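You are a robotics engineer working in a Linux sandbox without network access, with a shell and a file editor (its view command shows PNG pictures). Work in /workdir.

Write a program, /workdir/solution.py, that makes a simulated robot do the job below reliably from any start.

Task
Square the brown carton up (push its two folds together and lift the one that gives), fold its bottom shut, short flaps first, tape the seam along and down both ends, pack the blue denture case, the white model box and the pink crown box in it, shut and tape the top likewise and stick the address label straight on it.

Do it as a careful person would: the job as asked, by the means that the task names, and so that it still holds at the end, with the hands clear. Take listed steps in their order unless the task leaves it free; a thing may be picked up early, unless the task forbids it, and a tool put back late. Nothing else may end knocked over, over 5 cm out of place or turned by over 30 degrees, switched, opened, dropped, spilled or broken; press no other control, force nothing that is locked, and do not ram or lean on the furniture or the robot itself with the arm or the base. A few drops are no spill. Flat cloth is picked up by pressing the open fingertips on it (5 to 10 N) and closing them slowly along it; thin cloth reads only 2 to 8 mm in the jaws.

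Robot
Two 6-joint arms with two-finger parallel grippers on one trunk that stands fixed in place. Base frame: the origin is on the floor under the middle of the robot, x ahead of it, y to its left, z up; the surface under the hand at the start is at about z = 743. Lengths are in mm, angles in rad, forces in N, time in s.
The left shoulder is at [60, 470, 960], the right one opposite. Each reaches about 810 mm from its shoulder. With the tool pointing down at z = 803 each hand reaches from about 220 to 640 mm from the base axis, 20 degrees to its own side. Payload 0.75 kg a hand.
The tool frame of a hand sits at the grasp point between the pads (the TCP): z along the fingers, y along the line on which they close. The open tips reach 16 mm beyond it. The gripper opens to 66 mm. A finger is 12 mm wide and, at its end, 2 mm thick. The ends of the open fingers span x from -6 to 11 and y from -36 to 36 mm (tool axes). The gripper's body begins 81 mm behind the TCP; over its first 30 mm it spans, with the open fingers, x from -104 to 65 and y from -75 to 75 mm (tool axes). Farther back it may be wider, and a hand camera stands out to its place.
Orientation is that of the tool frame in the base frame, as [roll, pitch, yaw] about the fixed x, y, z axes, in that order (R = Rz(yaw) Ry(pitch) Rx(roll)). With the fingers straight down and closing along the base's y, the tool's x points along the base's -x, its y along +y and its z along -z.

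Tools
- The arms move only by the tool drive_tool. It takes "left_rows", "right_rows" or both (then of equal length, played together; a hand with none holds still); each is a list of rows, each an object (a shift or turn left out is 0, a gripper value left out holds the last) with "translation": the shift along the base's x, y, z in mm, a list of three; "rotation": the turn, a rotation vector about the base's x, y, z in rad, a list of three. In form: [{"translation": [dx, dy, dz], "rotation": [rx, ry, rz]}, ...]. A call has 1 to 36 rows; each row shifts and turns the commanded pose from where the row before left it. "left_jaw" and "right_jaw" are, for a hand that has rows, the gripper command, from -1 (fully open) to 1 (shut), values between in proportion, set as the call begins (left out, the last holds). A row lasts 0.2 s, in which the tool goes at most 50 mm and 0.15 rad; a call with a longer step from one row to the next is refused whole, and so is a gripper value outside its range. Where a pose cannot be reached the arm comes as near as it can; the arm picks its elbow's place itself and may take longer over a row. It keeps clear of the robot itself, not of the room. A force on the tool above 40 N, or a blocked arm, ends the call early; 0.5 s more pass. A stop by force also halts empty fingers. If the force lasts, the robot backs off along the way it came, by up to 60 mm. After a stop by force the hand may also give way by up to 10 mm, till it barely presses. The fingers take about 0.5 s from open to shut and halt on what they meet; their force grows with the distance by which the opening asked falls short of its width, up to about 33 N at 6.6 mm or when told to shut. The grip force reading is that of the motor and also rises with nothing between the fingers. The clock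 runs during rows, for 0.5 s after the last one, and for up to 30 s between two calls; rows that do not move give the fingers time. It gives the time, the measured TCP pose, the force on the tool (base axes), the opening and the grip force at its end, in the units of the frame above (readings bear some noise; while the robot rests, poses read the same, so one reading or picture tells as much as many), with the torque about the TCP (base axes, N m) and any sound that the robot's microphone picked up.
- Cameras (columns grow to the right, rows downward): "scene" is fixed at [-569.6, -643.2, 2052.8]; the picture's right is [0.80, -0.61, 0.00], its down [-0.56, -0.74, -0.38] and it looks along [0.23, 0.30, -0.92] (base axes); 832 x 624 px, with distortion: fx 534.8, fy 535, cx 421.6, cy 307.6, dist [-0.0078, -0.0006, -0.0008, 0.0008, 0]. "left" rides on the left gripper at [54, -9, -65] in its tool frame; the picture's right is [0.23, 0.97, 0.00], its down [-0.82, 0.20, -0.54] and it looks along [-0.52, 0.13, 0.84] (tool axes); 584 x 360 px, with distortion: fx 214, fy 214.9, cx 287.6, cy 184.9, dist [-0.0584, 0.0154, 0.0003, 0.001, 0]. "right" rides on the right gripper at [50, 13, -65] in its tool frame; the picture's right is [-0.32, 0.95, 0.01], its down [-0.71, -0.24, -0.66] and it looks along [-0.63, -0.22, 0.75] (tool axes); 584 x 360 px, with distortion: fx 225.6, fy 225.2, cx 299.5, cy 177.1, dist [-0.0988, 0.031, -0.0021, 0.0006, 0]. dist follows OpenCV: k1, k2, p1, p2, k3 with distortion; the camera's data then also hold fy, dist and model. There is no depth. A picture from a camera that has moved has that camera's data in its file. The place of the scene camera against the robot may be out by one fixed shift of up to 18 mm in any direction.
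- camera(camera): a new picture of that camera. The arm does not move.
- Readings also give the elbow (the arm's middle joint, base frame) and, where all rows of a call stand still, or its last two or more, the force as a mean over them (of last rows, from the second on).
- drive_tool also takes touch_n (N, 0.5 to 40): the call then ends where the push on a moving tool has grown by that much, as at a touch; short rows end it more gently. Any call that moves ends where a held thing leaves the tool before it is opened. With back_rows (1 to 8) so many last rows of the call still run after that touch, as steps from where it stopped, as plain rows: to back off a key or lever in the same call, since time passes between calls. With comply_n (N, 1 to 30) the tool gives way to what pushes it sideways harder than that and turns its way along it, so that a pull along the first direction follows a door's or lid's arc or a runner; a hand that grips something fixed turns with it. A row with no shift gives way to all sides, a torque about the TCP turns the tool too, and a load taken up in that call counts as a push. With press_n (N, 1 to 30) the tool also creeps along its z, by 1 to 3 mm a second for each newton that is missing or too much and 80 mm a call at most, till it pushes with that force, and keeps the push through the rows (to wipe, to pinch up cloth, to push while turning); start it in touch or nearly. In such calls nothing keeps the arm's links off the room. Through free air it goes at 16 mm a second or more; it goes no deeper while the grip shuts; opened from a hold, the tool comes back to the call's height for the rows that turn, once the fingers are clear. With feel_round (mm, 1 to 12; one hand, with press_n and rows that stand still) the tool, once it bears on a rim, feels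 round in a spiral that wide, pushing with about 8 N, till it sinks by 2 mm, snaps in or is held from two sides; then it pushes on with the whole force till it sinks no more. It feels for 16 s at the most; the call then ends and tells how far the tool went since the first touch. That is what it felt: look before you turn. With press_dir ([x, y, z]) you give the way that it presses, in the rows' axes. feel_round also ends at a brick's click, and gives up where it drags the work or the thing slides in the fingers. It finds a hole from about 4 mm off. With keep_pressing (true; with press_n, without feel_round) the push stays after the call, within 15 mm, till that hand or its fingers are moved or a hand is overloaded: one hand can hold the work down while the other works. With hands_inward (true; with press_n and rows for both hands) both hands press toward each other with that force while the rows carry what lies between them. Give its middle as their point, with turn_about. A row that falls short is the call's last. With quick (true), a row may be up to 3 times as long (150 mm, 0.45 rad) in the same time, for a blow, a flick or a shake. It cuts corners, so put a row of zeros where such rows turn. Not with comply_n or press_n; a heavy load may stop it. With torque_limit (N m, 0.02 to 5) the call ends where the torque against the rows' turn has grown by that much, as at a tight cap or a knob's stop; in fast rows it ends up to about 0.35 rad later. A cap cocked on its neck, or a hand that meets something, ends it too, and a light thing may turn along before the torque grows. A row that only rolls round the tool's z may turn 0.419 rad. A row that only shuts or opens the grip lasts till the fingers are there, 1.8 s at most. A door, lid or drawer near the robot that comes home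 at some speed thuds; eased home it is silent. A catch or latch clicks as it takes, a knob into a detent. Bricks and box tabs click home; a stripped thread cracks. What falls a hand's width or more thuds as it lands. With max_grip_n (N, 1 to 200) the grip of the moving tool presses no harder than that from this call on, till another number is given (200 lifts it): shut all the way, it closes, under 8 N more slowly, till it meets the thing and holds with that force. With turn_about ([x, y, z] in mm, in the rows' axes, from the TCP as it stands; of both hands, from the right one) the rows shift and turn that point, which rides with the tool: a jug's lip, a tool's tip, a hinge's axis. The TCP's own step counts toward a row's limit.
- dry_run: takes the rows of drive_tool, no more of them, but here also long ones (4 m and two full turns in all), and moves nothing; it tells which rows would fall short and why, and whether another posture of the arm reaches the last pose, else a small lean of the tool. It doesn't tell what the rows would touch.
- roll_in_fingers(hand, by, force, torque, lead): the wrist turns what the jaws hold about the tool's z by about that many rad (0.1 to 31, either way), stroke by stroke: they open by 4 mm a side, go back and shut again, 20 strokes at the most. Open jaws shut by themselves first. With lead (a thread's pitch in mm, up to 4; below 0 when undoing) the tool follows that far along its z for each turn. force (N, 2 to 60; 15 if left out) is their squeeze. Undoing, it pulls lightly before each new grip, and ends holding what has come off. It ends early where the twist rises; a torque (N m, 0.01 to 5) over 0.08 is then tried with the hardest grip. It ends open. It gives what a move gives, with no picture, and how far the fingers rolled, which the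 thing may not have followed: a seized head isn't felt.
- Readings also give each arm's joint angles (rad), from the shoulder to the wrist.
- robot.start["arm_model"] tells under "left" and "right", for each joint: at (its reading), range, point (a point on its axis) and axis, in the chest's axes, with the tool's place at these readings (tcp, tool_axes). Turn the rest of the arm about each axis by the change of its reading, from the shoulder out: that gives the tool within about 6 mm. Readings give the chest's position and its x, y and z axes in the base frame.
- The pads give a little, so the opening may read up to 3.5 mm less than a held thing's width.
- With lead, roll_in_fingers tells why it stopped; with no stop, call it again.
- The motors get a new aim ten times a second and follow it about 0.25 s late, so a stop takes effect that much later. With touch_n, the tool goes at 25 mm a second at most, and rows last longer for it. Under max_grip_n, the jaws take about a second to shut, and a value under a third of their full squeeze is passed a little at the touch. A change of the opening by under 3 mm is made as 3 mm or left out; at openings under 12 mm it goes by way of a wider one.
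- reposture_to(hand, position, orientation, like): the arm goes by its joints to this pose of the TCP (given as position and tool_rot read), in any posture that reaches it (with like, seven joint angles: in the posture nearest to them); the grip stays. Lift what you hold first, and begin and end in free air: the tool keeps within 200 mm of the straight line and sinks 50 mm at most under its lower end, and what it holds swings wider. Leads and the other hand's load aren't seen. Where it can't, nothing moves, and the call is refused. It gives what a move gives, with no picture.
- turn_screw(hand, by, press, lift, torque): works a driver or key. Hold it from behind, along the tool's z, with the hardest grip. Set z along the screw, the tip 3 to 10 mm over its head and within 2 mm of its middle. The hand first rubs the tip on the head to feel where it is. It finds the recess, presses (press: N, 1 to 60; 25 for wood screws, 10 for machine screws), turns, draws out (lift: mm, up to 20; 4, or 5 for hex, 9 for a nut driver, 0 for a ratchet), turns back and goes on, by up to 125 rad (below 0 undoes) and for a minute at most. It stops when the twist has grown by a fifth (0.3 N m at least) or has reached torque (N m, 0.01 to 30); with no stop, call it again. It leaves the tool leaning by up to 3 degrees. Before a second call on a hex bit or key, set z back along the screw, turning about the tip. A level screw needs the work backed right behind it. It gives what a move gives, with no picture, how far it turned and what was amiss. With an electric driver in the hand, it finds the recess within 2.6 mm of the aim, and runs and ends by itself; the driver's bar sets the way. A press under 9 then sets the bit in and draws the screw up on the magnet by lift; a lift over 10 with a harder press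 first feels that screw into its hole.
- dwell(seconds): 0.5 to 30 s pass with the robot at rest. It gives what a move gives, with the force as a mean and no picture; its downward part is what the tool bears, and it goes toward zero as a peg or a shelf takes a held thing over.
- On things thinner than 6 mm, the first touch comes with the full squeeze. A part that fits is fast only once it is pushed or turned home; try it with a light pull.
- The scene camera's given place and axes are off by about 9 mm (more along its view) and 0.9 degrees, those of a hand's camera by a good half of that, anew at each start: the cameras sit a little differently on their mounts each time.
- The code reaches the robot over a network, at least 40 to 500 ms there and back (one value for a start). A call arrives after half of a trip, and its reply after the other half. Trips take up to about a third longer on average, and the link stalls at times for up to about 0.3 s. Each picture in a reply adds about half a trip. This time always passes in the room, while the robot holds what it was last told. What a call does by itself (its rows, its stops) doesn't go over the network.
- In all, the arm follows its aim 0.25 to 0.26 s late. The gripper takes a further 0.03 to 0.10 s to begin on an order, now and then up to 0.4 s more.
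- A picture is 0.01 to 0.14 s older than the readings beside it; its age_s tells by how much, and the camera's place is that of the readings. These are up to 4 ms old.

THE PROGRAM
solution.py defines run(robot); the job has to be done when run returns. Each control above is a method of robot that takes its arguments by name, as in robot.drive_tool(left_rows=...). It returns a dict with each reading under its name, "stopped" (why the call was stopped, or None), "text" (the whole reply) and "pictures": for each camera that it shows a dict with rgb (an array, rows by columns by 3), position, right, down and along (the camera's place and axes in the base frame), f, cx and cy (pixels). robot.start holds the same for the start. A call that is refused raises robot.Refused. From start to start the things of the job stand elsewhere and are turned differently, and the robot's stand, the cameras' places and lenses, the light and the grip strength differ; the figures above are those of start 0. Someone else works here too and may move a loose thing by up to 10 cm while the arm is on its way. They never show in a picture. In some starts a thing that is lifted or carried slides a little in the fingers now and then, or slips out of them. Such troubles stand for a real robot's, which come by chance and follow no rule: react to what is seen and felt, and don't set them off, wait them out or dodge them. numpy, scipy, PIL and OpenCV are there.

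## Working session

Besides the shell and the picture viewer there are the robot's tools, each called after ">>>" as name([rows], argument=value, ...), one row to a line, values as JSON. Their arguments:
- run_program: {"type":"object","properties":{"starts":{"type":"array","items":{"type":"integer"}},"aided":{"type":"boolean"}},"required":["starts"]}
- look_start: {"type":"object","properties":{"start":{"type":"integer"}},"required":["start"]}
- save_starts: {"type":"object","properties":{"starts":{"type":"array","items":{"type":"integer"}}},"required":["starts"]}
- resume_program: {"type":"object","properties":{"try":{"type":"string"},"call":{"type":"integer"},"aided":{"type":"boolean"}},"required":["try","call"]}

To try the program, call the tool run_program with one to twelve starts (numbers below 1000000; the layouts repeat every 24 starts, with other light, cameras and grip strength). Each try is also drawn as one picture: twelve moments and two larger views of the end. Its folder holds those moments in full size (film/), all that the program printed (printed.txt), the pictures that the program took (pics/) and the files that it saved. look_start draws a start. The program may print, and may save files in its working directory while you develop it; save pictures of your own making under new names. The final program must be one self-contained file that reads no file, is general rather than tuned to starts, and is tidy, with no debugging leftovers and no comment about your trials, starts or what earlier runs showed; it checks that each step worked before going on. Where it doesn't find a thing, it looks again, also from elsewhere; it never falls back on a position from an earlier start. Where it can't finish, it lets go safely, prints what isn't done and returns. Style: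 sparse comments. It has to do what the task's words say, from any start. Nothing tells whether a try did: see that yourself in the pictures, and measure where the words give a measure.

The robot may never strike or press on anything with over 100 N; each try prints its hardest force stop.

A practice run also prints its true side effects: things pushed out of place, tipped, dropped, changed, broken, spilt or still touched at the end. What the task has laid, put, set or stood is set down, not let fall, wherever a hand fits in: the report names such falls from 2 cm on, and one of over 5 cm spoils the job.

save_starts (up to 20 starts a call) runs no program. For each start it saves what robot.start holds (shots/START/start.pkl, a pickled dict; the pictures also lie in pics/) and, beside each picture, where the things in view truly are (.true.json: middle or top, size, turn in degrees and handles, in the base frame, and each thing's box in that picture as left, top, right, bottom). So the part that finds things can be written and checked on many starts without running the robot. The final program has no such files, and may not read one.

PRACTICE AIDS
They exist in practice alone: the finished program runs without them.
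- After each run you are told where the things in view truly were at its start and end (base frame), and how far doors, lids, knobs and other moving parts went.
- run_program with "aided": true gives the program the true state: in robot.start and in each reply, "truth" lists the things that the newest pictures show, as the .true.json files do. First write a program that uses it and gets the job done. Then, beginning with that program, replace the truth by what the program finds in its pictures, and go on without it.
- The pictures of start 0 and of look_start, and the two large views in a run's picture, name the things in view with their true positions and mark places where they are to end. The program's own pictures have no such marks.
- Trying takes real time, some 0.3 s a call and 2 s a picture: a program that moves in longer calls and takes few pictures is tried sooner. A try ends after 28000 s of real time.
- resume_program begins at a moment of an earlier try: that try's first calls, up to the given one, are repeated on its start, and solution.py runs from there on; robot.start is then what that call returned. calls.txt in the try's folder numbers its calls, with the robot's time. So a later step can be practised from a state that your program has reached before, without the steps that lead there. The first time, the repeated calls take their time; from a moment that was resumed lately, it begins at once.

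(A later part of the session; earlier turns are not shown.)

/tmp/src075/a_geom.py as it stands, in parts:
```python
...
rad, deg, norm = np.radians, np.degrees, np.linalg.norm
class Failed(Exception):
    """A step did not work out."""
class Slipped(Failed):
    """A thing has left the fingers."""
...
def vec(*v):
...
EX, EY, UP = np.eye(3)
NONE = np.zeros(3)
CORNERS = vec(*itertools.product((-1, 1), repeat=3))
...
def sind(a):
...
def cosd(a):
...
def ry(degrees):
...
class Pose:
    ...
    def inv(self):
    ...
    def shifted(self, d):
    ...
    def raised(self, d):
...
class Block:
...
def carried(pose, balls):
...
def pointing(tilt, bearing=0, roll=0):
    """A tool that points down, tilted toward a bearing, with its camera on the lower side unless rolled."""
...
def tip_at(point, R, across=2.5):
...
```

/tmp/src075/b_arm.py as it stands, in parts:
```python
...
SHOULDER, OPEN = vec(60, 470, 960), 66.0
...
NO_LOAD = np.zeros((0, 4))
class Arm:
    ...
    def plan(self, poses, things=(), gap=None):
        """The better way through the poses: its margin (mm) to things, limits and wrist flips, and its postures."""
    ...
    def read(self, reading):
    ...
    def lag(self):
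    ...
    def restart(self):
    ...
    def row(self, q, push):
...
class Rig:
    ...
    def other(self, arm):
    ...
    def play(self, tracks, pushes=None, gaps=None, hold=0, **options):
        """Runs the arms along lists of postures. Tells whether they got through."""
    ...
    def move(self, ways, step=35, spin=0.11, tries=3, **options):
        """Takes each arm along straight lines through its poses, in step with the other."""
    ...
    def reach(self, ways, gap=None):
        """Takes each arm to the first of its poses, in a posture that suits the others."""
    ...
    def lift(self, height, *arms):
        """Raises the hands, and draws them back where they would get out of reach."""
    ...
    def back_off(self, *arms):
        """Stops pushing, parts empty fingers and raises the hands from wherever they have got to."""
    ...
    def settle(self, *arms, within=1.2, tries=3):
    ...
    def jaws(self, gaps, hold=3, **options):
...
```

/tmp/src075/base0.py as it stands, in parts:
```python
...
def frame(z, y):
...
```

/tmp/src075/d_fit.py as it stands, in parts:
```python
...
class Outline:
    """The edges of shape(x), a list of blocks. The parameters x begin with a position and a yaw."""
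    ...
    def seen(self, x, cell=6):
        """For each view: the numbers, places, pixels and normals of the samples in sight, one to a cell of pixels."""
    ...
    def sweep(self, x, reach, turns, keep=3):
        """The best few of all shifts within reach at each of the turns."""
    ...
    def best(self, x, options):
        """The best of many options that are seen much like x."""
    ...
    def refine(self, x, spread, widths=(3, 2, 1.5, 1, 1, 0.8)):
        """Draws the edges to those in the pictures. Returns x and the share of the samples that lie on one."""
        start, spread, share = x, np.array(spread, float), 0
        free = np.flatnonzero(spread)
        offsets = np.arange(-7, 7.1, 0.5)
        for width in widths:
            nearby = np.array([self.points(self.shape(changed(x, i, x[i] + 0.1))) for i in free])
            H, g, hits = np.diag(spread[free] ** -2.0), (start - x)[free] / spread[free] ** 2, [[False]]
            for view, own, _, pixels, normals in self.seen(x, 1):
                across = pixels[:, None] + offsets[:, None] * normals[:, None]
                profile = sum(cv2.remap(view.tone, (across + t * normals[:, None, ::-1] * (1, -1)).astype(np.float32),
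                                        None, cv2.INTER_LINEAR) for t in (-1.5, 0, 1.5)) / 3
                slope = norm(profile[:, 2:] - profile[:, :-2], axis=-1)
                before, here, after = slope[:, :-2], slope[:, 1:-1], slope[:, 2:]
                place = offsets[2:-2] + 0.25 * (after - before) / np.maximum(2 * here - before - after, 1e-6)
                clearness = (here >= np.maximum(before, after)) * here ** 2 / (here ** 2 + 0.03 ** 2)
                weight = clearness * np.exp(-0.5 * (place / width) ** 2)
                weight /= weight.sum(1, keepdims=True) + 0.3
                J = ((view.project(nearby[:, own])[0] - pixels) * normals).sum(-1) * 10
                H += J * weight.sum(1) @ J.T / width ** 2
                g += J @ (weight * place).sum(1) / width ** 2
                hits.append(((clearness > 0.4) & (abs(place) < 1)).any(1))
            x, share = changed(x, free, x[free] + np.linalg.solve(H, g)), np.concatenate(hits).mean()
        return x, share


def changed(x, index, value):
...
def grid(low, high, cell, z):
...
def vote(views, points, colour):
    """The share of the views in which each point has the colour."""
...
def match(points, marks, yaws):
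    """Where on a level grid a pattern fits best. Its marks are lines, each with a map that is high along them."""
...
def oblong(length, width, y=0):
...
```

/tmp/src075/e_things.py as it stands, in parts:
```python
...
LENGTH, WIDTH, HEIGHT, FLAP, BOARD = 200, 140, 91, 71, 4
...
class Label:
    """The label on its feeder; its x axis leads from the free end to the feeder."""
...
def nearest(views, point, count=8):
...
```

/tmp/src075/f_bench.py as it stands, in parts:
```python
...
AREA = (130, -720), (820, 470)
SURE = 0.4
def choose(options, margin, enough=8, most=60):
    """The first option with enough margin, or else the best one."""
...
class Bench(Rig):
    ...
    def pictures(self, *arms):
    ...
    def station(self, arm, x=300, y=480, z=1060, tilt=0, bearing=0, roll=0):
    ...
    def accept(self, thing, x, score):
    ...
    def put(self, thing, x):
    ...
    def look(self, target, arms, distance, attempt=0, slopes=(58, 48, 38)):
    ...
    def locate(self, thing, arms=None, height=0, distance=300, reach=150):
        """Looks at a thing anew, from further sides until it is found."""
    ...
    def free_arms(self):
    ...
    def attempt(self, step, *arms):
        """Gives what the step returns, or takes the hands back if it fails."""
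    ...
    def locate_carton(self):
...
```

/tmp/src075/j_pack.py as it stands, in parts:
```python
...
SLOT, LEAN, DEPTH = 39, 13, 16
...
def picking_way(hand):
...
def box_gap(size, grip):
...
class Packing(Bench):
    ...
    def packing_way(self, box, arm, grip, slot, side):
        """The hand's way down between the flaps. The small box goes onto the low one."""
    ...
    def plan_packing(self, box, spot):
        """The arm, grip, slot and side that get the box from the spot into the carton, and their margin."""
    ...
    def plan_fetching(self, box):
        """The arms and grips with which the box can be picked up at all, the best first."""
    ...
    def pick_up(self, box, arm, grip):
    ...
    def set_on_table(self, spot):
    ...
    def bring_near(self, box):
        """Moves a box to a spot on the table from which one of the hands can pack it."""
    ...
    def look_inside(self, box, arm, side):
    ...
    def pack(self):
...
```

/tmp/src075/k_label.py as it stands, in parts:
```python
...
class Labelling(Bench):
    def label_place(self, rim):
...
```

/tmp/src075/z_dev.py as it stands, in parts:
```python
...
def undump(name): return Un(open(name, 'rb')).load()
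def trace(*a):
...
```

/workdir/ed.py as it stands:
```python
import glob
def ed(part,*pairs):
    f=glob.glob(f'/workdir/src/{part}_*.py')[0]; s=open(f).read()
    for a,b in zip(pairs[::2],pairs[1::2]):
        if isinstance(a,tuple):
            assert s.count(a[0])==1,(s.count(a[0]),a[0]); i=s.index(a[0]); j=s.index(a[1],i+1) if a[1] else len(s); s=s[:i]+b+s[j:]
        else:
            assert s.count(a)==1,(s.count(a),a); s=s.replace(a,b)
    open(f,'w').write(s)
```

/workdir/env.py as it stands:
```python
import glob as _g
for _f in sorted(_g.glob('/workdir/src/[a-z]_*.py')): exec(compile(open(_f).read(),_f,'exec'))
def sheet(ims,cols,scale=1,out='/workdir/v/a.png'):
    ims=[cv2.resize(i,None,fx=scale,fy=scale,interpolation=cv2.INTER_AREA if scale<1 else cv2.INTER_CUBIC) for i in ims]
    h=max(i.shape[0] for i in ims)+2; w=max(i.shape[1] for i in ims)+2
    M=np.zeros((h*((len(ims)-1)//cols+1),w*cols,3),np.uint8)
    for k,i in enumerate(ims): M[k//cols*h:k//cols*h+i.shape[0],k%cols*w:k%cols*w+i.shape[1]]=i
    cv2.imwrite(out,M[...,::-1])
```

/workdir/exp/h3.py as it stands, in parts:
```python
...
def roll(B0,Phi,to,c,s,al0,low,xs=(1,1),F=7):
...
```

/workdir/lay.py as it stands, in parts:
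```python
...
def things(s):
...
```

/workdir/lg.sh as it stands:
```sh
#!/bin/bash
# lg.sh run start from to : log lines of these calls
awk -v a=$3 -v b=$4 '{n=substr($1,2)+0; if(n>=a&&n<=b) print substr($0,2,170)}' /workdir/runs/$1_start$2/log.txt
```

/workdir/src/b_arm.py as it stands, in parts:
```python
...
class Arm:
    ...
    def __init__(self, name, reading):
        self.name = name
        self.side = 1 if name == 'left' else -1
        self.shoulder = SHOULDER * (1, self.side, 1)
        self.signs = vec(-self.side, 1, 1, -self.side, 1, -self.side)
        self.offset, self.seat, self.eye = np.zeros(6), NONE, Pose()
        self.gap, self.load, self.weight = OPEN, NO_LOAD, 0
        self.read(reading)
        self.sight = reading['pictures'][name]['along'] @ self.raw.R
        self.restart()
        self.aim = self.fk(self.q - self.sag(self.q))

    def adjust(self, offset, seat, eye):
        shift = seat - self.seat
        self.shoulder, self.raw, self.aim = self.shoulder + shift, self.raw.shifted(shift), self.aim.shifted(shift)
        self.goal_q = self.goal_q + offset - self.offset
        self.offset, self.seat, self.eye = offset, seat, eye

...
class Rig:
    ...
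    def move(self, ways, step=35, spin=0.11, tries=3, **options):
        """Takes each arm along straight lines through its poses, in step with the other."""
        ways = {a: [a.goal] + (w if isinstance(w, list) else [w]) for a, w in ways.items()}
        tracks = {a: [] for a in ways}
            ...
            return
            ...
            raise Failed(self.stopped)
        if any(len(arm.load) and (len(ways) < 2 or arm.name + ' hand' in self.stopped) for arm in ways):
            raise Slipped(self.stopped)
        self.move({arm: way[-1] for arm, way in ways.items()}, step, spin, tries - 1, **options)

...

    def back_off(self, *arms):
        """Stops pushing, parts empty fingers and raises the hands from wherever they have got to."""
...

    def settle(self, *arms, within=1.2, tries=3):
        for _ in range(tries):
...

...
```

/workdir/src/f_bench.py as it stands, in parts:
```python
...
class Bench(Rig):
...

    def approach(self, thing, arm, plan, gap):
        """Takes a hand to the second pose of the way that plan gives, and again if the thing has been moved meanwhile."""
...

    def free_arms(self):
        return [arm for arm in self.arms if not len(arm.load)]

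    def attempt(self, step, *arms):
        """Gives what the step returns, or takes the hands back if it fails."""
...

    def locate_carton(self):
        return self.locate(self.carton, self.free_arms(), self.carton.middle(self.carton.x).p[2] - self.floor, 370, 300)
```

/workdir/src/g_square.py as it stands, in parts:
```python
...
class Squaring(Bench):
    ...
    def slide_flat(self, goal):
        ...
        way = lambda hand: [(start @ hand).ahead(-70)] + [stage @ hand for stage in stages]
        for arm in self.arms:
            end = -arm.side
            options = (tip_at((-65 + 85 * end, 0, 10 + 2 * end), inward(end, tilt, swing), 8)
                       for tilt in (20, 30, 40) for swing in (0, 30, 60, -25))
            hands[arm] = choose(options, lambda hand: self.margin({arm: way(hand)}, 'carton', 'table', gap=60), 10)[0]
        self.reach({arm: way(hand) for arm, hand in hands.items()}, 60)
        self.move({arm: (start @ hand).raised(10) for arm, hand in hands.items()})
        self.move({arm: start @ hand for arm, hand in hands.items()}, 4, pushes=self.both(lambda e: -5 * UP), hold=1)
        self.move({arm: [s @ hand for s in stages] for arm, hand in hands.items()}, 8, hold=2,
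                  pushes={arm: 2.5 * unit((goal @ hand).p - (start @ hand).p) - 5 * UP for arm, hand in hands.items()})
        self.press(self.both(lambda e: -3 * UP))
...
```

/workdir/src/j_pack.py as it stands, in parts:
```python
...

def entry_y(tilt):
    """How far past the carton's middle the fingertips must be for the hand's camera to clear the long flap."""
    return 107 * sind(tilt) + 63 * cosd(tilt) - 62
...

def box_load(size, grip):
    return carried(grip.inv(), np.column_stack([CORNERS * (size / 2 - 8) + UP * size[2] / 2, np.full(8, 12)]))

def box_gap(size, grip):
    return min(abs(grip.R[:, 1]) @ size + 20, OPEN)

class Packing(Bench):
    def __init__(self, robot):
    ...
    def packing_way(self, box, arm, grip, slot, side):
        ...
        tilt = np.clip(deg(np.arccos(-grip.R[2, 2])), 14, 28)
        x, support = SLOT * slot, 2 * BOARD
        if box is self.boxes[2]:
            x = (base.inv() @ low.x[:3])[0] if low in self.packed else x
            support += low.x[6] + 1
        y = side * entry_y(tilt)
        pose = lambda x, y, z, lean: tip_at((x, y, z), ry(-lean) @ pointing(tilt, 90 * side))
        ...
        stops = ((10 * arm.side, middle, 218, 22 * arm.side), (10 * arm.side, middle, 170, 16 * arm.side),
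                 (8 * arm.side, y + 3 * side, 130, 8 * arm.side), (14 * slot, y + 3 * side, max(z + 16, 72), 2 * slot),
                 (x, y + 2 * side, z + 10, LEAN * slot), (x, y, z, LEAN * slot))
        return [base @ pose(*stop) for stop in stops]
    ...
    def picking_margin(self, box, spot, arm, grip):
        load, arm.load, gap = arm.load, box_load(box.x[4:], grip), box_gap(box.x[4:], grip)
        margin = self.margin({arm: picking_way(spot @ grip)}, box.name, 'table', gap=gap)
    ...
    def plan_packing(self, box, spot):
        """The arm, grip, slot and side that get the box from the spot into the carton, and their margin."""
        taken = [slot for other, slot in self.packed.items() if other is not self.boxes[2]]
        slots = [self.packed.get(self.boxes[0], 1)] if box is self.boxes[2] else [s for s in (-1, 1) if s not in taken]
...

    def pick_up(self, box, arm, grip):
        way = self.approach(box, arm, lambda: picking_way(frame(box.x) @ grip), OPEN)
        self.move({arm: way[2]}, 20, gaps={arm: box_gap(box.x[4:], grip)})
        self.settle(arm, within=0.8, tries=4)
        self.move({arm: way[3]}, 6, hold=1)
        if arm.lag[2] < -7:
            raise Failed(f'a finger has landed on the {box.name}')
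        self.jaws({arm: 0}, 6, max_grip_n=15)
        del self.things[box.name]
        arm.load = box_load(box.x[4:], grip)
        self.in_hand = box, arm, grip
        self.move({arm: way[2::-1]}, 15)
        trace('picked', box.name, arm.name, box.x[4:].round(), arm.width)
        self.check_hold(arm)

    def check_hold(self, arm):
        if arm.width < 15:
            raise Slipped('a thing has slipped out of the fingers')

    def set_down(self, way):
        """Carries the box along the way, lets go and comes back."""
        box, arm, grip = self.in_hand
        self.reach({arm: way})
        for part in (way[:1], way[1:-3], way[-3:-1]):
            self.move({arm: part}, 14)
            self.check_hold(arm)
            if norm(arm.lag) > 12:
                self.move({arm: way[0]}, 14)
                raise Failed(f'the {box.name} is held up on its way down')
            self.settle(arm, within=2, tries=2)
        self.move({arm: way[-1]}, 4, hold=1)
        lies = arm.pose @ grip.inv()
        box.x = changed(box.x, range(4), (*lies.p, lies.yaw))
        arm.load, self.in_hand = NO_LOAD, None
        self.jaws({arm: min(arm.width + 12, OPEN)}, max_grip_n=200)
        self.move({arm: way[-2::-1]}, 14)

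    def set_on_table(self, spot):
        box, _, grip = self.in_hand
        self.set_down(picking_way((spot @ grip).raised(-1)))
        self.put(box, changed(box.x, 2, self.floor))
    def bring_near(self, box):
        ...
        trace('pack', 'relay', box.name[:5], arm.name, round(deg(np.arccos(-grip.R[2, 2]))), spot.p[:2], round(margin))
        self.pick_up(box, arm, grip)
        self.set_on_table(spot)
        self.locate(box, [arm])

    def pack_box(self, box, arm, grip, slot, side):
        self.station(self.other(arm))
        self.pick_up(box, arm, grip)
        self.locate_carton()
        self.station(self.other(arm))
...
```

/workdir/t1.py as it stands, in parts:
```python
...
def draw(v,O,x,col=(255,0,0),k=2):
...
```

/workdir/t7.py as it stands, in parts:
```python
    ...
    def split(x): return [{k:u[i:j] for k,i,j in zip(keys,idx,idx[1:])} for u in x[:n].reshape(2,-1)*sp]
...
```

View /workdir/v/a.png

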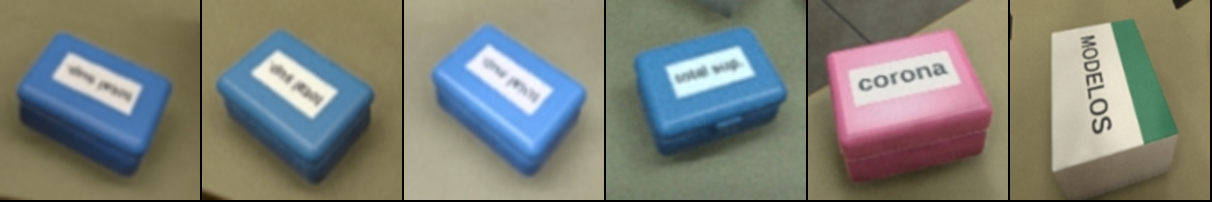

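```bash
cd /workdir && export OMP_NUM_THREADS=1 PYTHONPATH=. && cat > /tmp/e.py <<'E'
from ed import ed
ed('a','''def span(low''','''class Rounded(Block):
    def __init__(self, pose, size, radius):
        super().__init__(pose, size)
        self.radius = radius

    def edges(self, step):
        normals = [vec(0, cosd(a), sind(a)) for a in np.arange(7.5, 360, 15)]
        core = self.size / 2 - self.radius
        return np.array([((np.roll(np.sign(n) + t * EX, axis) * core + np.roll(n, axis) * self.radius) / self.size * 2,
                          np.roll(EX, axis), np.roll(n, axis))
                         for axis in range(3) for n in normals for t in np.linspace(-1, 1, int(2 * core[axis] / step) + 1)])

    def crossings(self, eye, rays):
        return Block(self.pose, self.size - 0.9 * self.radius).crossings(eye, rays)


def span(low''')
E
python3 /tmp/e.py; cat > /tmp/a.py <<'E'
exec(open('/workdir/t1.py').read())
import glob
res={0:[],2:[]}
for d in sorted(glob.glob('runs/075_*')):
    job,views,T,_=undump(d+'/views.pkl')
    for i in (0,2):
        b=job.boxes[i]; t=T[b.name]; vs=nearest(views,b.x[:3]); w=job.boxes[1]; sh=w.x[:2]-vec(*T[w.name]['centre'][:2]); row=[]
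        for k in (0.1,0.16):
            shape=lambda x:[Rounded(frame(x).raised(x[6]/2),x[4:7],k*t['size'][2]),Block(frame(x).raised(x[6]),(x[7],x[8],0))]
            x=vec(*b.x[:4],*b.x[4:]*1.05,*b.patch[:2]*b.x[4:6])
            x,s=Outline(shape,x,vs,step=4).refine(x,(5,5,.3,6,4,4,3,4,4),(2,1.5,1,.8,.8))
            row.append([*(x[:2]-sh-t['centre'][:2]),*(x[4:7]-t['size']),100*x[7]/x[4],100*x[8]/x[5],100*s])
        res[i].append(row)
        if i==0: print(d[9:],t['size'],np.array(row[1]))
for i in res: print(np.mean(res[i],0),'\n sd',np.std(res[i],0)[1])
E
python3 /tmp/a.py
```

```text
Traceback (most recent call last):
  File "/tmp/a.py", line 1, in <module>
    exec(open('/workdir/t1.py').read())
    ~~~~^^^^^^^^^^^^^^^^^^^^^^^^^^^^^^^
  File "<string>", line 1, in <module>
  File "<string>", line 2, in <module>
  File "/workdir/src/a_geom.py", line 7, in <module>
    import cv2
ModuleNotFoundError: No module named 'cv2'
```

```bash
cd /workdir && export OMP_NUM_THREADS=1; echo $PYTHONPATH; grep -c Rounded src/a_geom.py; grep -c plan_slide src/y_job.py; python3 /tmp/a.py
```

```text
1
2
start0 [90.0, 62.0, 37.0] [-1.  -0.2 -3.4 -2.5 -1.6 64.  42.6 93. ]
start1 [85.0, 59.0, 40.0] [ 0.5  1.2 -2.4 -3.8 -0.7 62.4 42.3 83.9]
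start10 [90.0, 62.0, 36.0] [ 0.1  0.1 -1.6 -4.1 -1.4 63.3 45.5 91.4]
start12 [83.0, 57.0, 39.0] [ 0.9 -0.7 -3.2 -1.9 -2.3 62.8 41.8 86.1]
start14 [87.0, 60.0, 38.0] [ 0.1  1.1 -3.7 -3.  -1.5 64.  43.3 87.5]
start3 [84.0, 58.0, 39.0] [-0.7  1.8 -2.8 -2.6 -1.1 62.5 42.  90.2]
start4 [82.0, 57.0, 37.0] [-0.8  0.6 -2.8 -4.3 -1.2 64.2 45.8 90. ]
start9 [84.0, 58.0, 40.0] [ 1.5  1.4 -3.1 -2.4 -1.9 64.8 44.1 91.4]
[[ 0.1  0.7 -4.  -4.4 -2.  64.4 44.4 86. ]
 [ 0.1  0.7 -2.9 -3.1 -1.5 63.5 43.4 89.2]] 
 sd [0.8 0.8 0.6 0.8 0.5 0.8 1.5 2.9]
[[-0.1  0.2 -1.3 -1.  -0.7 75.8 42.6 96.8]
 [-0.1  0.2 -0.5 -0.2 -0.3 74.5 41.7 96.5]] 
 sd [0.8 0.6 0.4 0.5 0.6 0.4 0.6 1.6]
```

```bash
cd /workdir && ./lg.sh 075 9 776 780 | cut -c1-100; ./lg.sh 075 9 788 795 | cut -c1-100; ./lg.sh 075 9 729 736 | cut -c1-100; ./lg.sh 075 9 1221 1229 | cut -c1-100;./lg.sh 075 9 1249 1268 | cut -c1-100
```

```text
776 pick_up:1841 R tip -205,-40,-52 lag 0,1,-1 push 0,0,0 F -2,0,2 w57
777 pick_up:1842 R tip -205,-39,-53 lag 0,-0,0 push 0,0,0 F -1,1,2 w57
778 pick_up:1843 R tip -203,-34,-84 lag 0,1,2 push 0,0,0 F 2,-2,3 w57
779 pick_up:1846 R tip -202,-33,-85 lag -1,0,3 push 0,0,0 F -1,1,3 w37
780 pick_up:1850 R tip -209,-54,20 lag 0,0,4 push 0,0,0 F 0,1,-4 w37
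780 > picked pink crown box right [45. 37. 23.] 37.0
788 set_down:1861 R tip -12,0,126 lag 2,1,-1 push 0,0,0 F -6,4,1 w37
789 set_down:1863 R tip -12,0,126 lag 2,1,-1 push 0,0,0 F -6,4,1 w37
790 set_down:1868 R tip -10,2,125 lag -0,-0,-0 push 0,0,0 F -7,4,1 w37
791 set_down:1863 R tip -8,39,37 lag -0,1,0 push 0,0,0 F 5,-5,0 w37
792 set_down:1863 R tip 50,38,-23 lag 1,0,0 push 0,0,0 F -1,1,2 w37
793 set_down:1869 R tip 48,39,-23 lag 3,-3,-10 push 0,0,0 F -2,-0,18 w37
794 set_down:1873 R tip 48,39,-23 lag 4,-2,-10 push 0,0,0 F -2,2,3 w49
795 set_down:1874 R tip -11,1,125 lag 1,0,-0 push 0,0,0 F -0,-0,-4 w49
729 set_down:1863 R tip -11,19,126 lag 1,0,-1 push 0,0,0 F -5,4,0 w58
730 set_down:1863 R tip -9,39,36 lag 1,1,1 push 0,0,0 F 5,-4,-1 w58
731 set_down:1863 R tip 37,41,-44 lag 2,-2,-2 push 0,0,0 F 1,-1,2 w59
732 set_down:1868 R tip 39,36,-48 lag 0,3,2 push 0,0,0 F -2,1,2 w59
733 set_down:1868 R tip 40,35,-49 lag -1,3,3 push 0,0,0 F -4,3,-4 w59
734 set_down:1869 R tip 39,35,-57 lag -0,1,1 push 0,0,0 F -1,2,3 w59
735 set_down:1873 R tip 39,35,-58 lag -0,1,2 push 0,0,0 F -1,1,2 w66
736 set_down:1874 R tip -11,18,126 lag 1,1,-1 push 0,0,0 F -0,-0,-4 w66
1221 take_label:1972 L tip -251,242,-14 lag -0,-4,-4 push 0,0,0 F -4,-6,4 w26
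1222 take_label:1973 L tip -252,239,-16 lag 0,-1,-1 push 0,0,0 F 0,2,3 w26
1223 take_label:1973 L tip -252,238,-16 lag -0,-1,-1 push 0,0,0 F 1,1,3 w26
1224 take_label:1973 L tip -252,236,-19 lag -0,1,1 push 0,0,0 F -1,-0,1 w26
1225 take_label:1974 L tip -245,266,-17 lag -2,0,-1 push 0,0,0 F -5,-5,3 w26
1226 take_label:1975 L tip -247,266,-18 lag -1,-0,0 push 0,0,0 F -1,-0,2 w26
1227 take_label:1976 L tip -246,270,-5 lag -1,-4,-12 push 0,0,0 F 0,1,7 w0
1228 take_label:1979 L tip -244,288,108 lag 0,-1,4 push 0,0,0 F 1,-0,-4 w0
1229 look:1173 R tip 92,-87,201 lag 0,1,3 push 0,0,0 F 5,-3,-3 w66
1249 stick_label:1994 L tip -41,23,13 lag -1,-1,-6 push 0,0,0 F -1,-1,6 w0
1250 stick_label:1995 L tip -42,23,12 lag -1,-1,-5 push 0,0,0 F 1,1,6 w0
1251 stick_label:1995 L tip -42,23,12 lag -1,-1,-4 push 0,0,0 F -2,-0,10 w0
1252 stick_label:1995 L tip -42,23,11 lag -1,-1,-3 push 0,0,0 F 4,1,7 w0
1253 stick_label:1996 R tip 15,20,18 lag 0,2,-2 push 0,0,0 F 4,-6,1 w44
1254 stick_label:1997 R tip 15,19,6 lag -0,3,-2 push 0,0,-10 F 3,-1,18 w43
1255 stick_label:1999 L tip -44,22,11 lag 1,-0,2 push 0,0,0 F 6,5,0 w12
1256 stick_label:2000 L tip -76,18,10 lag -2,4,2 push 0,0,0 F 8,3,-2 w12
1257 stick_label:2001 L tip -149,22,76 lag 1,-0,6 push 0,0,0 F 6,6,-2 w12
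1258 stick_label:2003 R tip -5,21,19 lag -0,1,-0 push 0,0,0 F 5,-5,1 w44
1259 stick_label:2004 R tip -4,20,6 lag -1,2,-2 push 0,0,-8 F 5,-5,16 w43
1260 stick_label:2003 R tip -30,20,19 lag 1,2,-0 push 0,0,0 F 4,-7,-0 w44
1261 stick_label:2004 R tip -29,18,6 lag -0,4,-2 push 0,0,-8 F 4,-1,17 w43
1262 stick_label:2003 R tip -53,19,20 lag -0,3,-1 push 0,0,0 F 6,-6,-0 w44
1263 stick_label:2004 R tip -52,20,6 lag -1,2,-2 push 0,0,-8 F 5,-3,15 w43
1264 stick_label:2003 R tip 43,22,18 lag 0,0,-0 push 0,0,0 F -4,6,-2 w44
1265 stick_label:2004 R tip 45,20,6 lag -2,2,-2 push 0,0,-8 F 3,-2,18 w43
1266 stick_label:2005 R tip 44,22,85 lag -1,-0,-0 push 0,0,0 F 1,-1,-4 w44
1267 look:1173 L tip -116,128,136 lag 1,-1,3 push 0,0,0 F -1,0,-4 w66
1268 look:1173 L tip -116,144,165 lag -0,-0,2 push 0,0,0 F -1,0,-4 w66
```

```bash
cd /workdir && export OMP_NUM_THREADS=1; cat > /tmp/e.py <<'E'
from ed import ed
ed('e',('class Box:','class Label:'),'''class Box:
    """One of the things to pack. Its x holds the middle of its bottom, its yaw and its size."""

    def __init__(self, name, size, radius, colour, patch_colour, patch):
        self.name, self.size, self.radius = name, vec(*size), radius
        self.colour, self.patch_colour, self.patch = colour, patch_colour, patch
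        self.x = None

    def blocks(self, x):
        length, width, y = self.patch * x[[4, 5, 5]]
        body = frame(x).raised(x[6] / 2), x[4:7]
        return [Rounded(*body, self.radius) if self.radius else Block(*body),
                Block(frame(x) @ Pose((0, y, x[6])), (length, width, 0))]

    def find(self, views, area, floor):
        points, (length, width, y) = grid(*area, 2.5, floor + self.size[2]), self.patch * self.size[[0, 1, 1]]
        body = vote(views, points, self.colour)
        pose, score = match(points, [(oblong(0.8 * length, 0.6 * width, y), vote(views, points, self.patch_colour)),
                                     (oblong(0.82 * self.size[0], 0.72 * self.size[1] - y, -y / 2), body),
                                     (oblong(*self.size[:2] + 20), 1 - body)], range(0, 360 if y else 180, 6))
        x = vec(*pose.p[:2], floor, pose.yaw, *self.size)
        outline = Outline(self.blocks, x, nearest(views, pose.p), step=5)
        x, share = outline.refine(outline.sweep(x, 4, range(-12, 13, 4))[0], (5, 5, 0.3, 6, 3, 2, 2), (2, 1.5, 1, 0.8, 0.8))
        return x, min(score, share)


''')
ed('f',"(81, 54, 38), 'blue', 'white', (0.65, 0.47, 0)","(83, 57, 38), 8, 'blue', 'white', (0.625, 0.425, 0)","(78, 54, 46), 'white'","(78, 54, 46), 0, 'white'","(45, 36, 25), 'pink', 'white', (0.74, 0.45, 0)","(45, 37, 25), 4.5, 'pink', 'white', (0.74, 0.415, 0)")
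E
python3 /tmp/e.py; cat > upg.py <<'E'
def upgrade(job):
    for b,(s,r,p) in zip(job.boxes,(((83,57,38),8,(.625,.425,0)),((78,54,46),0,(1,.3,.35)),((45,37,25),4.5,(.74,.415,0)))): b.size,b.radius,b.patch=vec(*s),r,p
    return job
E
cat > /tmp/a.py <<'E'
exec(open('/workdir/t1.py').read()); exec(open('upg.py').read())
ims=[]
for f,i in (('14/v472',0),('14/v461',0),('3/v762',2),('9/v701',0),('4/v857',0),('9/v670',0),('9/v624',1)):
    job,views,T=undump(f'runs/075_start{f}.pkl'); b=upgrade(job).boxes[i]
    j0,v0,_,_=undump(f'runs/075_start{f.split("/")[0]}/views.pkl'); x0,s0=upgrade(j0).boxes[i].find(v0[2:],AREA,j0.floor); b.x[4:]=x0[4:]
    O=Outline(b.blocks,b.x,views,step=4); x,s=O.refine(b.x,(2,2,0,2),(4,3,2,1.5,1)); print(f,x0[:2],round(s0,2),x,round(s,2),T[b.name]['size'],T[b.name]['centre'])
for f,i,z in (('742',0,7),('801',2,47)):
    job,views,T=undump(f'runs/075_start9/v{f}.pkl'); b=upgrade(job).boxes[i]; base=frame(job.carton.x)
    print([(n[:4],(base.inv()@vec(*t['centre'])).round(),t.get('tilt')) for n,t in T.items() if n in [k.name for k in job.boxes]])
    ims.append(views[0].rgb[::-1,::-1][60:,80:500])
sheet(ims,2,0.9)
E
python3 /tmp/a.py
```

```text
14/v472 [289.6 164.4] 0.88 [290.9 164.3 740.2 107.8  84.2  57.7  38.4] 0.63 [87.0, 60.0, 38.0] [284.0, 166.0, 756.0]
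14/v461 [289.6 164.4] 0.88 [290.3 165.2 741.9 108.7  84.2  57.7  38.4] 0.63 [87.0, 60.0, 38.0] [284.0, 166.0, 756.0]
3/v762 [461.2 168.5] 0.9 [313.6  55.8 741.9  59.8  45.9  37.5  26.6] 0.69 [46.0, 38.0, 26.0] [313.0, 58.0, 754.0]
9/v701 [553.1  43.4] 0.88 [346.4  33.4 747.3  63.4  82.   56.3  39.4] 0.38 [84.0, 58.0, 40.0] [346.0, 29.0, 770.0]
4/v857 [520.3 255.5] 0.82 [520.4 254.5 744.4 134.7  80.2  54.2  36.9] 0.43 [82.0, 57.0, 37.0] [521.0, 254.0, 760.0]
9/v670 [553.1  43.4] 0.88 [552.   43.7 748.5  13.9  82.   56.3  39.4] 0.69 [84.0, 58.0, 40.0] [553.0, 39.0, 770.0]
9/v624 [385.6 164.9] 0.87 [340.4  31.  747.3 -80.2  79.2  54.9  46.5] 0.03 [80.0, 55.0, 47.0] [422.0, 25.0, 773.0]
[('whit', array([-53.,  12.,  33.]), 0), ('pink', array([-369.,  176.,   15.]), 0), ('blue', array([43., 11., 30.]), 0)]
[('whit', array([-45.,  13.,  33.]), 0), ('pink', array([26., 37., 63.]), 0), ('blue', array([50., 11., 30.]), 0)]
```

View /workdir/v/a.png

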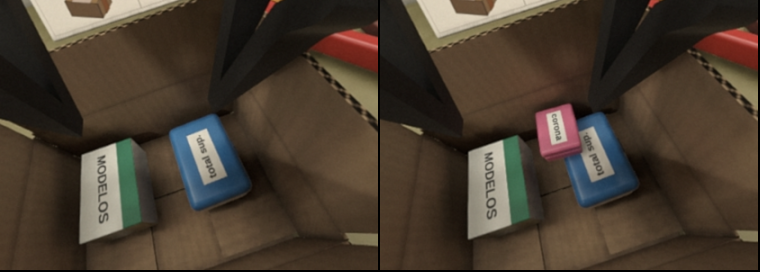

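```bash
cd /workdir && export OMP_NUM_THREADS=1
cat > /tmp/e.py <<'E'
from ed import ed
ed('d','''for view, own, _, pixels, normals in self.seen(x, 1):''','''for view, own, points, pixels, normals in self.seen(x, 1):''',
'''                hits.append(((clearness > 0.4) & (abs(place) < 1)).any(1))''',
'''                close = np.maximum(view.focus[0] / norm(points - view.pose.p, axis=1, keepdims=True), 1)
                hits.append(((clearness > 0.4) & (abs(place) < close)).any(1))''')
ed('b','''        self.gap, self.load, self.weight = OPEN, NO_LOAD, 0
''','''        self.gap = OPEN
        self.unload()
''','''    def adjust(self''','''    def unload(self):
        self.load, self.weight, self.least_width = NO_LOAD, 0, -1

    def adjust(self''',
'''        for arm in self.arms:
            arm.read(reply)
        if self.stopped:
            for arm in moved:
                arm.restart()
''','''        for arm in self.arms:
            arm.read(reply)
        if self.stopped:
            for arm in moved:
                arm.restart()
        for arm in self.arms:
            if arm.width < arm.least_width:
                arm.unload()
                raise Slipped(f'a thing has slipped out of the {arm.name} hand')
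''','''        if any(len(arm.load) and (len(ways) < 2 or arm.name + ' hand' in self.stopped) for arm in ways):
            raise Slipped(self.stopped)
''','')
ed('f',('    def approach','    def free_arms'),'''    def search(self, thing):
        """Looks for a thing near its last place and then all over the table."""
        with contextlib.suppress(Failed):
            return self.locate(thing, self.free_arms())
        views = [view for arm in self.free_arms() for y in (0, 350) for attempt in range(2)
                 for view in self.look(vec(450, y * arm.side, self.floor), [arm], 430, attempt)]
        self.put(thing, thing.find(views, AREA, self.floor)[0])
        return self.locate(thing, self.free_arms())

    def confirm(self, thing, arm):
        """Makes sure from close by that a thing has not been moved."""
        outline = Outline(thing.blocks, thing.x, self.pictures(arm), step=4)
        if not self.accept(thing, *outline.refine(thing.x, (2, 2, 0, 2), (4, 3, 2, 1.5, 1))):
            raise Failed(f'the {thing.name} is not where it was')

''')
ed('j',('def box_load','def box_gap'),'''def edging_way(hand, width, side):
    """For a box nearly as wide as the jaws: one finger goes down first and nudges it clear of the other."""
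    across, tip = side * hand.R[:, 1], Pose(hand @ (2.5, side * OPEN / 2, 16))
    leaning = tip @ Pose(R=Rotation.from_rotvec(rad(16) * np.cross(UP, across)).as_matrix()) @ tip.inv() @ hand
    return [pose.shifted(across * (out - (OPEN - width) / 2) + UP * up)
            for pose, out, up in ((leaning, 8, 28), (leaning, 8, 7), (leaning, -1, 7), (hand, -3, 3), (hand, -3, 0))]


def box_load(size, grip):
    return carried(grip.inv(), np.column_stack([CORNERS * (size / 2 - 8) + UP * size[2] / 2, np.full(8, 12)]))


''',('def box_gap','class Packing'),'''def box_width(size, grip):
    return abs(grip.R[:, 1]) @ size


''',
('''        x, support = SLOT''','''        y = side *'''),'''        x, support = SLOT * slot, 2 * BOARD
        if box is self.boxes[2]:
            x = np.clip(self.packed[low][0], -SLOT, SLOT) if low in self.packed else x
            support += low.x[6]
''',
'''(14 * slot, y + 3 * side, max(z + 16, 72), 2 * slot),
                 (x, y + 2 * side, z + 10, LEAN * slot)''','''(14 * slot, y + 3 * side, z + 42, 2 * slot),
                 (x, y + 2 * side, z + 24, LEAN * slot)''',
'''box_load(box.x[4:], grip), box_gap(box.x[4:], grip)''','''box_load(box.x[4:], grip), min(box_width(box.x[4:], grip) + 20, OPEN)''',
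('''        taken = [slot''','''
        def entry'''),'''        taken = [np.sign(self.packed[other][0]) for other in self.boxes[:2] if other in self.packed]
        slots = (taken + [1])[:1] if box is self.boxes[2] else [slot for slot in (-1, 1) if slot not in taken]
''',
('    def pick_up','    def set_on_table'),'''    def pick_up(self, box, arm, grip):
        way = lambda: picking_way(frame(box.x) @ grip)
        self.reach({arm: way()}, OPEN)
        for stop in (1, 2):
            self.move({arm: way()[stop]}, 20)
            self.settle(arm, within=(3, 1)[stop - 1])
            self.confirm(box, arm)
        down, width = way()[3:], box_width(box.x[4:], grip)
        if width > OPEN - 12:
            ways = (edging_way(down[0], width, side) for side in (1, -1))
            edging, margin = choose(ways, lambda poses: self.margin({arm: poses}, box.name, 'table'), 12)
            down = edging if margin > 0 else down
        elif width < OPEN - 24:
            self.jaws({arm: width + 20}, 1)
        for pose in down:
            self.move({arm: pose}, 6, hold=1)
            if arm.lag[2] < -7:
                raise Failed(f'a finger has landed on the {box.name}')
            self.settle(arm, within=2.5, tries=1)
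        self.jaws({arm: 0}, 6, max_grip_n=15)
        trace('picked', box.name, arm.name, box.x[4:].round(), arm.width, len(down))
        if abs(arm.width - width) > 6:
            self.jaws({arm: OPEN})
            raise Failed(f'the fingers have missed the {box.name}')
        del self.things[box.name]
        arm.load, arm.least_width, self.in_hand = box_load(box.x[4:], grip), 15, (box, arm, grip)
        self.move({arm: way()[2::-1]}, 15)

    def set_down(self, way):
        """Carries the box along the way, lets go and comes back."""
        box, arm, grip = self.in_hand
        self.reach({arm: way})
        for part in (way[:1], way[1:-3], way[-3:-1]):
            self.move({arm: part}, 14)
            if norm(arm.lag) > 12:
                self.move({arm: way[0]}, 14)
                raise Failed(f'the {box.name} is held up on its way down')
            self.settle(arm, within=2, tries=2)
        self.move({arm: way[-1]}, 4, hold=1)
        lies = arm.pose @ grip.inv()
        box.x = changed(box.x, range(4), (*lies.p, lies.yaw))
        arm.unload()
        self.jaws({arm: min(arm.width + 14, OPEN)}, max_grip_n=200)
        self.move({arm: way[-2::-1]}, 12)

''',
('    def pack_box',None),'''    def look_inside(self, box):
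        """Notes the box as packed if it is seen to lie in the carton."""
        base, views = frame(self.carton.x), []
        peeks = lambda arm, side: [base @ tip_at((x, 8 * side, 150), ry(-16 * arm.side) @ pointing(0, 90 * side)) for x in (-20, 20)]
        arms = sorted(self.arms, key=lambda arm: norm(arm.pose.p - base.p))
        (arm, side), _ = choose(itertools.product(arms, (1, -1)), lambda o: self.margin({o[0]: peeks(*o)}, 'carton'))
        for pose in peeks(arm, side):
            self.reach({arm: [pose]}, OPEN)
            views += self.pictures(arm)
        for support in [0] + [other.x[6] for other in self.packed if box is self.boxes[2]]:
            x, share = box.find(views, (base.p - 110, base.p + 110), self.floor + 7 + support)
            place = base.inv() @ x[:3]
            trace('inside', box.name, place.round(), round(share, 2))
            if share > SURE and (abs(place[:2]) < (85, 60)).all():
                self.packed[box] = place
                break
        self.lift(70, arm)

    def recover(self, box):
        """Puts back a box that is still in the hand, or finds out where it has got to."""
        if len(self.free_arms()) < 2:
            self.attempt(lambda: self.set_on_table(frame(box.x)))
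        self.locate_carton()
        if box.name not in self.things:
            box.tumbled = True
            self.look_inside(box)
        if box not in self.packed:
            self.search(box)

    def pack_box(self, box, arm, grip, slot, side):
        self.station(self.other(arm))
        self.pick_up(box, arm, grip)
        self.locate_carton()
        self.station(self.other(arm))
        self.set_down(self.packing_way(box, arm, grip, slot, side))
        self.look_inside(box)
        if box not in self.packed:
            raise Failed(f'the {box.name} is not to be seen in the carton')

    def pack(self):
        moved = []
        for _ in range(14):
            ready = [box for box in self.boxes[:2 + (self.boxes[0] in self.packed)] if box not in self.packed]
            if not ready:
                return
            (box, (plan, _)), margin = choose(((b, self.plan_packing(b, frame(b.x))) for b in ready),
                                              lambda o: o[1][1] + 6 * moved.count(o[0]), 4)
            if margin >= 4:
                trace('pack', box.name[:5], plan[0].name, round(deg(np.arccos(-plan[1].R[2, 2]))), *plan[2:], round(margin))
            else:
                box = choose(ready, lambda b: self.plan_fetching(b)[0][0], 4)[0]
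                moved.append(box)
            if not self.attempt(lambda: self.pack_box(box, *plan) if margin >= 4 else self.bring_near(box)):
                self.recover(box)
        raise Failed('the boxes do not get into the carton')

''','''        self.pick_up(box, arm, grip)
        self.set_on_table(spot)''','''        self.station(self.other(arm))
        self.pick_up(box, arm, grip)
        self.set_on_table(spot)''')
ed('f',('    def attempt','    def locate_carton'),'''    def attempt(self, step):
        """Tells whether the step got through, and takes the hands back if not."""
        try:
            step()
        except Failed as trouble:
            trace('trouble', trouble, [f.name for f in traceback.extract_tb(trouble.__traceback__)[1:]])
            with contextlib.suppress(Failed):
                self.back_off()
            return False
        return True

''')
ed('b',('    def back_off','    def settle'),'''    def back_off(self):
        """Stops pushing, parts empty fingers and raises the hands from wherever they have got to."""
        for arm in self.arms:
            arm.goal_q, arm.trim = arm.q, np.zeros(6)
        self.play({}, pushes=dict.fromkeys(self.arms, NONE), hold=3, max_grip_n=200,
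                  gaps={arm: max(arm.gap, 30) for arm in self.arms if not len(arm.load)})
        self.lift(110, *[arm for arm in self.arms if arm.pose.p[2] < SHOULDER[2] + 60 or len(arm.load)])

'''.replace(", max_grip_n=200,",",").replace("self.lift(110, *[arm for arm in self.arms if arm.pose.p[2] < SHOULDER[2] + 60 or len(arm.load)])","self.lift(110)"))
ed('e','''        self.x = None

    def blocks(self, x):
        length, width, y = self.patch * x[[4, 5, 5]]''','''        self.x, self.tumbled, self.upright = None, False, True

    def blocks(self, x):
        length, width, y = self.patch * x[[4, 5, 5]] * self.upright''',
('''    def find(self, views, area, floor):
        points, (length''','class Label'),'''    def find(self, views, area, floor):
        found = []
        for order in ([0, 1, 2], [0, 1, 2], [0, 2, 1], [1, 2, 0])[:4 if self.tumbled else 1]:
            self.upright = not found
            found.append((*self.find_lying(views, area, floor, self.size[order]), self.upright))
        x, score, self.upright = max(found, key=lambda f: f[1])
        return x, score

    def find_lying(self, views, area, floor, size):
        points, (length, width, y) = grid(*area, 2.5, floor + size[2]), self.patch * size[[0, 1, 1]] * self.upright
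        body = vote(views, points, self.colour)
        parts = [(oblong(0.82 * size[0], 0.72 * size[1] - y, -y / 2), body), (oblong(*size[:2] + 20), 1 - body)]
        if self.upright:
            parts.append((oblong(0.8 * length, 0.6 * width, y), vote(views, points, self.patch_colour)))
        pose, score = match(points, parts, range(0, 360 if y else 180, 6))
        x = vec(*pose.p[:2], floor, pose.yaw, *size)
        outline = Outline(self.blocks, x, nearest(views, pose.p), step=5)
        x, share = outline.refine(outline.sweep(x, 4, range(-12, 13, 4))[0], (5, 5, 0.3, 6, 3, 2, 2), (2, 1.5, 1, 0.8, 0.8))
        return x, min(score, share)


''')
E
python3 /tmp/e.py; grep -n "Slipped\|attempt(" src/*.py | cut -c1-150; sed -n '/^def match/,/^$/p' src/d_fit.py; ls runs/075_start9/v12*; cat > /tmp/a.py <<'E'
exec(open('/workdir/t1.py').read())
import glob
views=[]
for f in sorted(glob.glob('runs/075_start9/v124*')):
    job,v,T=undump(f); views+=v
place=job.label_place(job.carton.rim); t=T.get('address label'); print(t and ((place.inv()@vec(*t['centre'])).round(),t['yaw'],t['tilt'],place.yaw))
tip=job.left.pose@(2.5,0,16)
shape=lambda x:[frame(x)@Pose(R=ry(x[4]))@Pose(43*EX)@b for b in Label.blocks(np.zeros(4))]
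x=vec(*tip,place.yaw,35); O=Outline(shape,x,views,step=5)
x=O.best(x,[x+vec(*place.R@(0,dy,0),a,p) for dy in (-8,-4,0,4,8) for a in range(-24,25,3) for p in range(-15,16,3)]); print(x-vec(*tip,place.yaw,0))
x,s=O.refine(x,(5,5,5,5,5)); print(x-vec(*tip,place.yaw,0),s)
sheet([draw(v,O,x,k=1)[::-1,::-1][60:320,120:460] for v in views],2)
E
python3 /tmp/a.py
```

```text
src/a_geom.py:22:class Slipped(Failed):
src/b_arm.py:219:                raise Slipped(f'a thing has slipped out of the {arm.name} hand')
src/f_bench.py:154:    def attempt(self, step):
src/g_square.py:131:            self.attempt(lambda: self.unfold(notch))
src/h_fold.py:65:        self.attempt(lambda: self.clamp(self.plan_turn(self.carton, spot)[0]))
src/h_fold.py:170:                self.attempt(self.crease_long_flaps)
src/h_fold.py:172:                self.attempt(self.start_long_flaps if short.min() > 28 or long.max() > 12 else self.fold_short_flaps)
src/i_tape.py:222:                    self.attempt(self.tape_right if end > 0 else self.tape_left)
src/j_pack.py:185:            self.attempt(lambda: self.set_on_table(frame(box.x)))
src/j_pack.py:216:            if not self.attempt(lambda: self.pack_box(box, *plan) if margin >= 4 else self.bring_near(box)):
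src/y_job.py:66:                self.attempt(lambda: self.clamp(self.plan_slide(spot)[0]))
def match(points, marks, yaws):
    """Where on a level grid a pattern fits best. Its marks are lines, each with a map that is high along them."""
    cell, best = points[0, 1, 0] - points[0, 0, 0], (-1, None)
    for yaw in yaws:
        score = 1
        for lines, layer in marks:
            dots = np.vstack([np.linspace(a, b, int(norm(vec(*a) - b)) + 1) for a, b in lines]) @ rz(yaw)[:2, :2].T / cell
            half = int(abs(dots).max()) + 1.5
            kernel = np.histogram2d(dots[:, 1], dots[:, 0], np.arange(-half, half + 1))[0] / len(dots)
            layer = (layer(yaw) if callable(layer) else layer).astype(np.float32)
            score = score * cv2.filter2D(layer, -1, kernel, borderType=cv2.BORDER_CONSTANT)
        if score.max() > best[0]:
            best = score.max(), Pose(points.reshape(-1, 3)[score.argmax()], rz(yaw))
    return best[1], abs(best[0]) ** (1 / len(marks))

runs/075_start9/v1203.pkl
runs/075_start9/v1206.pkl
runs/075_start9/v1209.pkl
runs/075_start9/v1213.pkl
runs/075_start9/v1216.pkl
runs/075_start9/v1220.pkl
runs/075_start9/v123.pkl
runs/075_start9/v1231.pkl
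runs/075_start9/v1234.pkl
runs/075_start9/v1244.pkl
runs/075_start9/v1247.pkl
runs/075_start9/v1273.pkl
runs/075_start9/v1278.pkl
(array([16., -3., 47.]), -176.0, 37, np.float64(-87.64181936368732))
[-4.  -0.2  0.   3.  32. ]
[-3.3 -2.8 -0.   1.8 34. ] 0.7672413793103449
```

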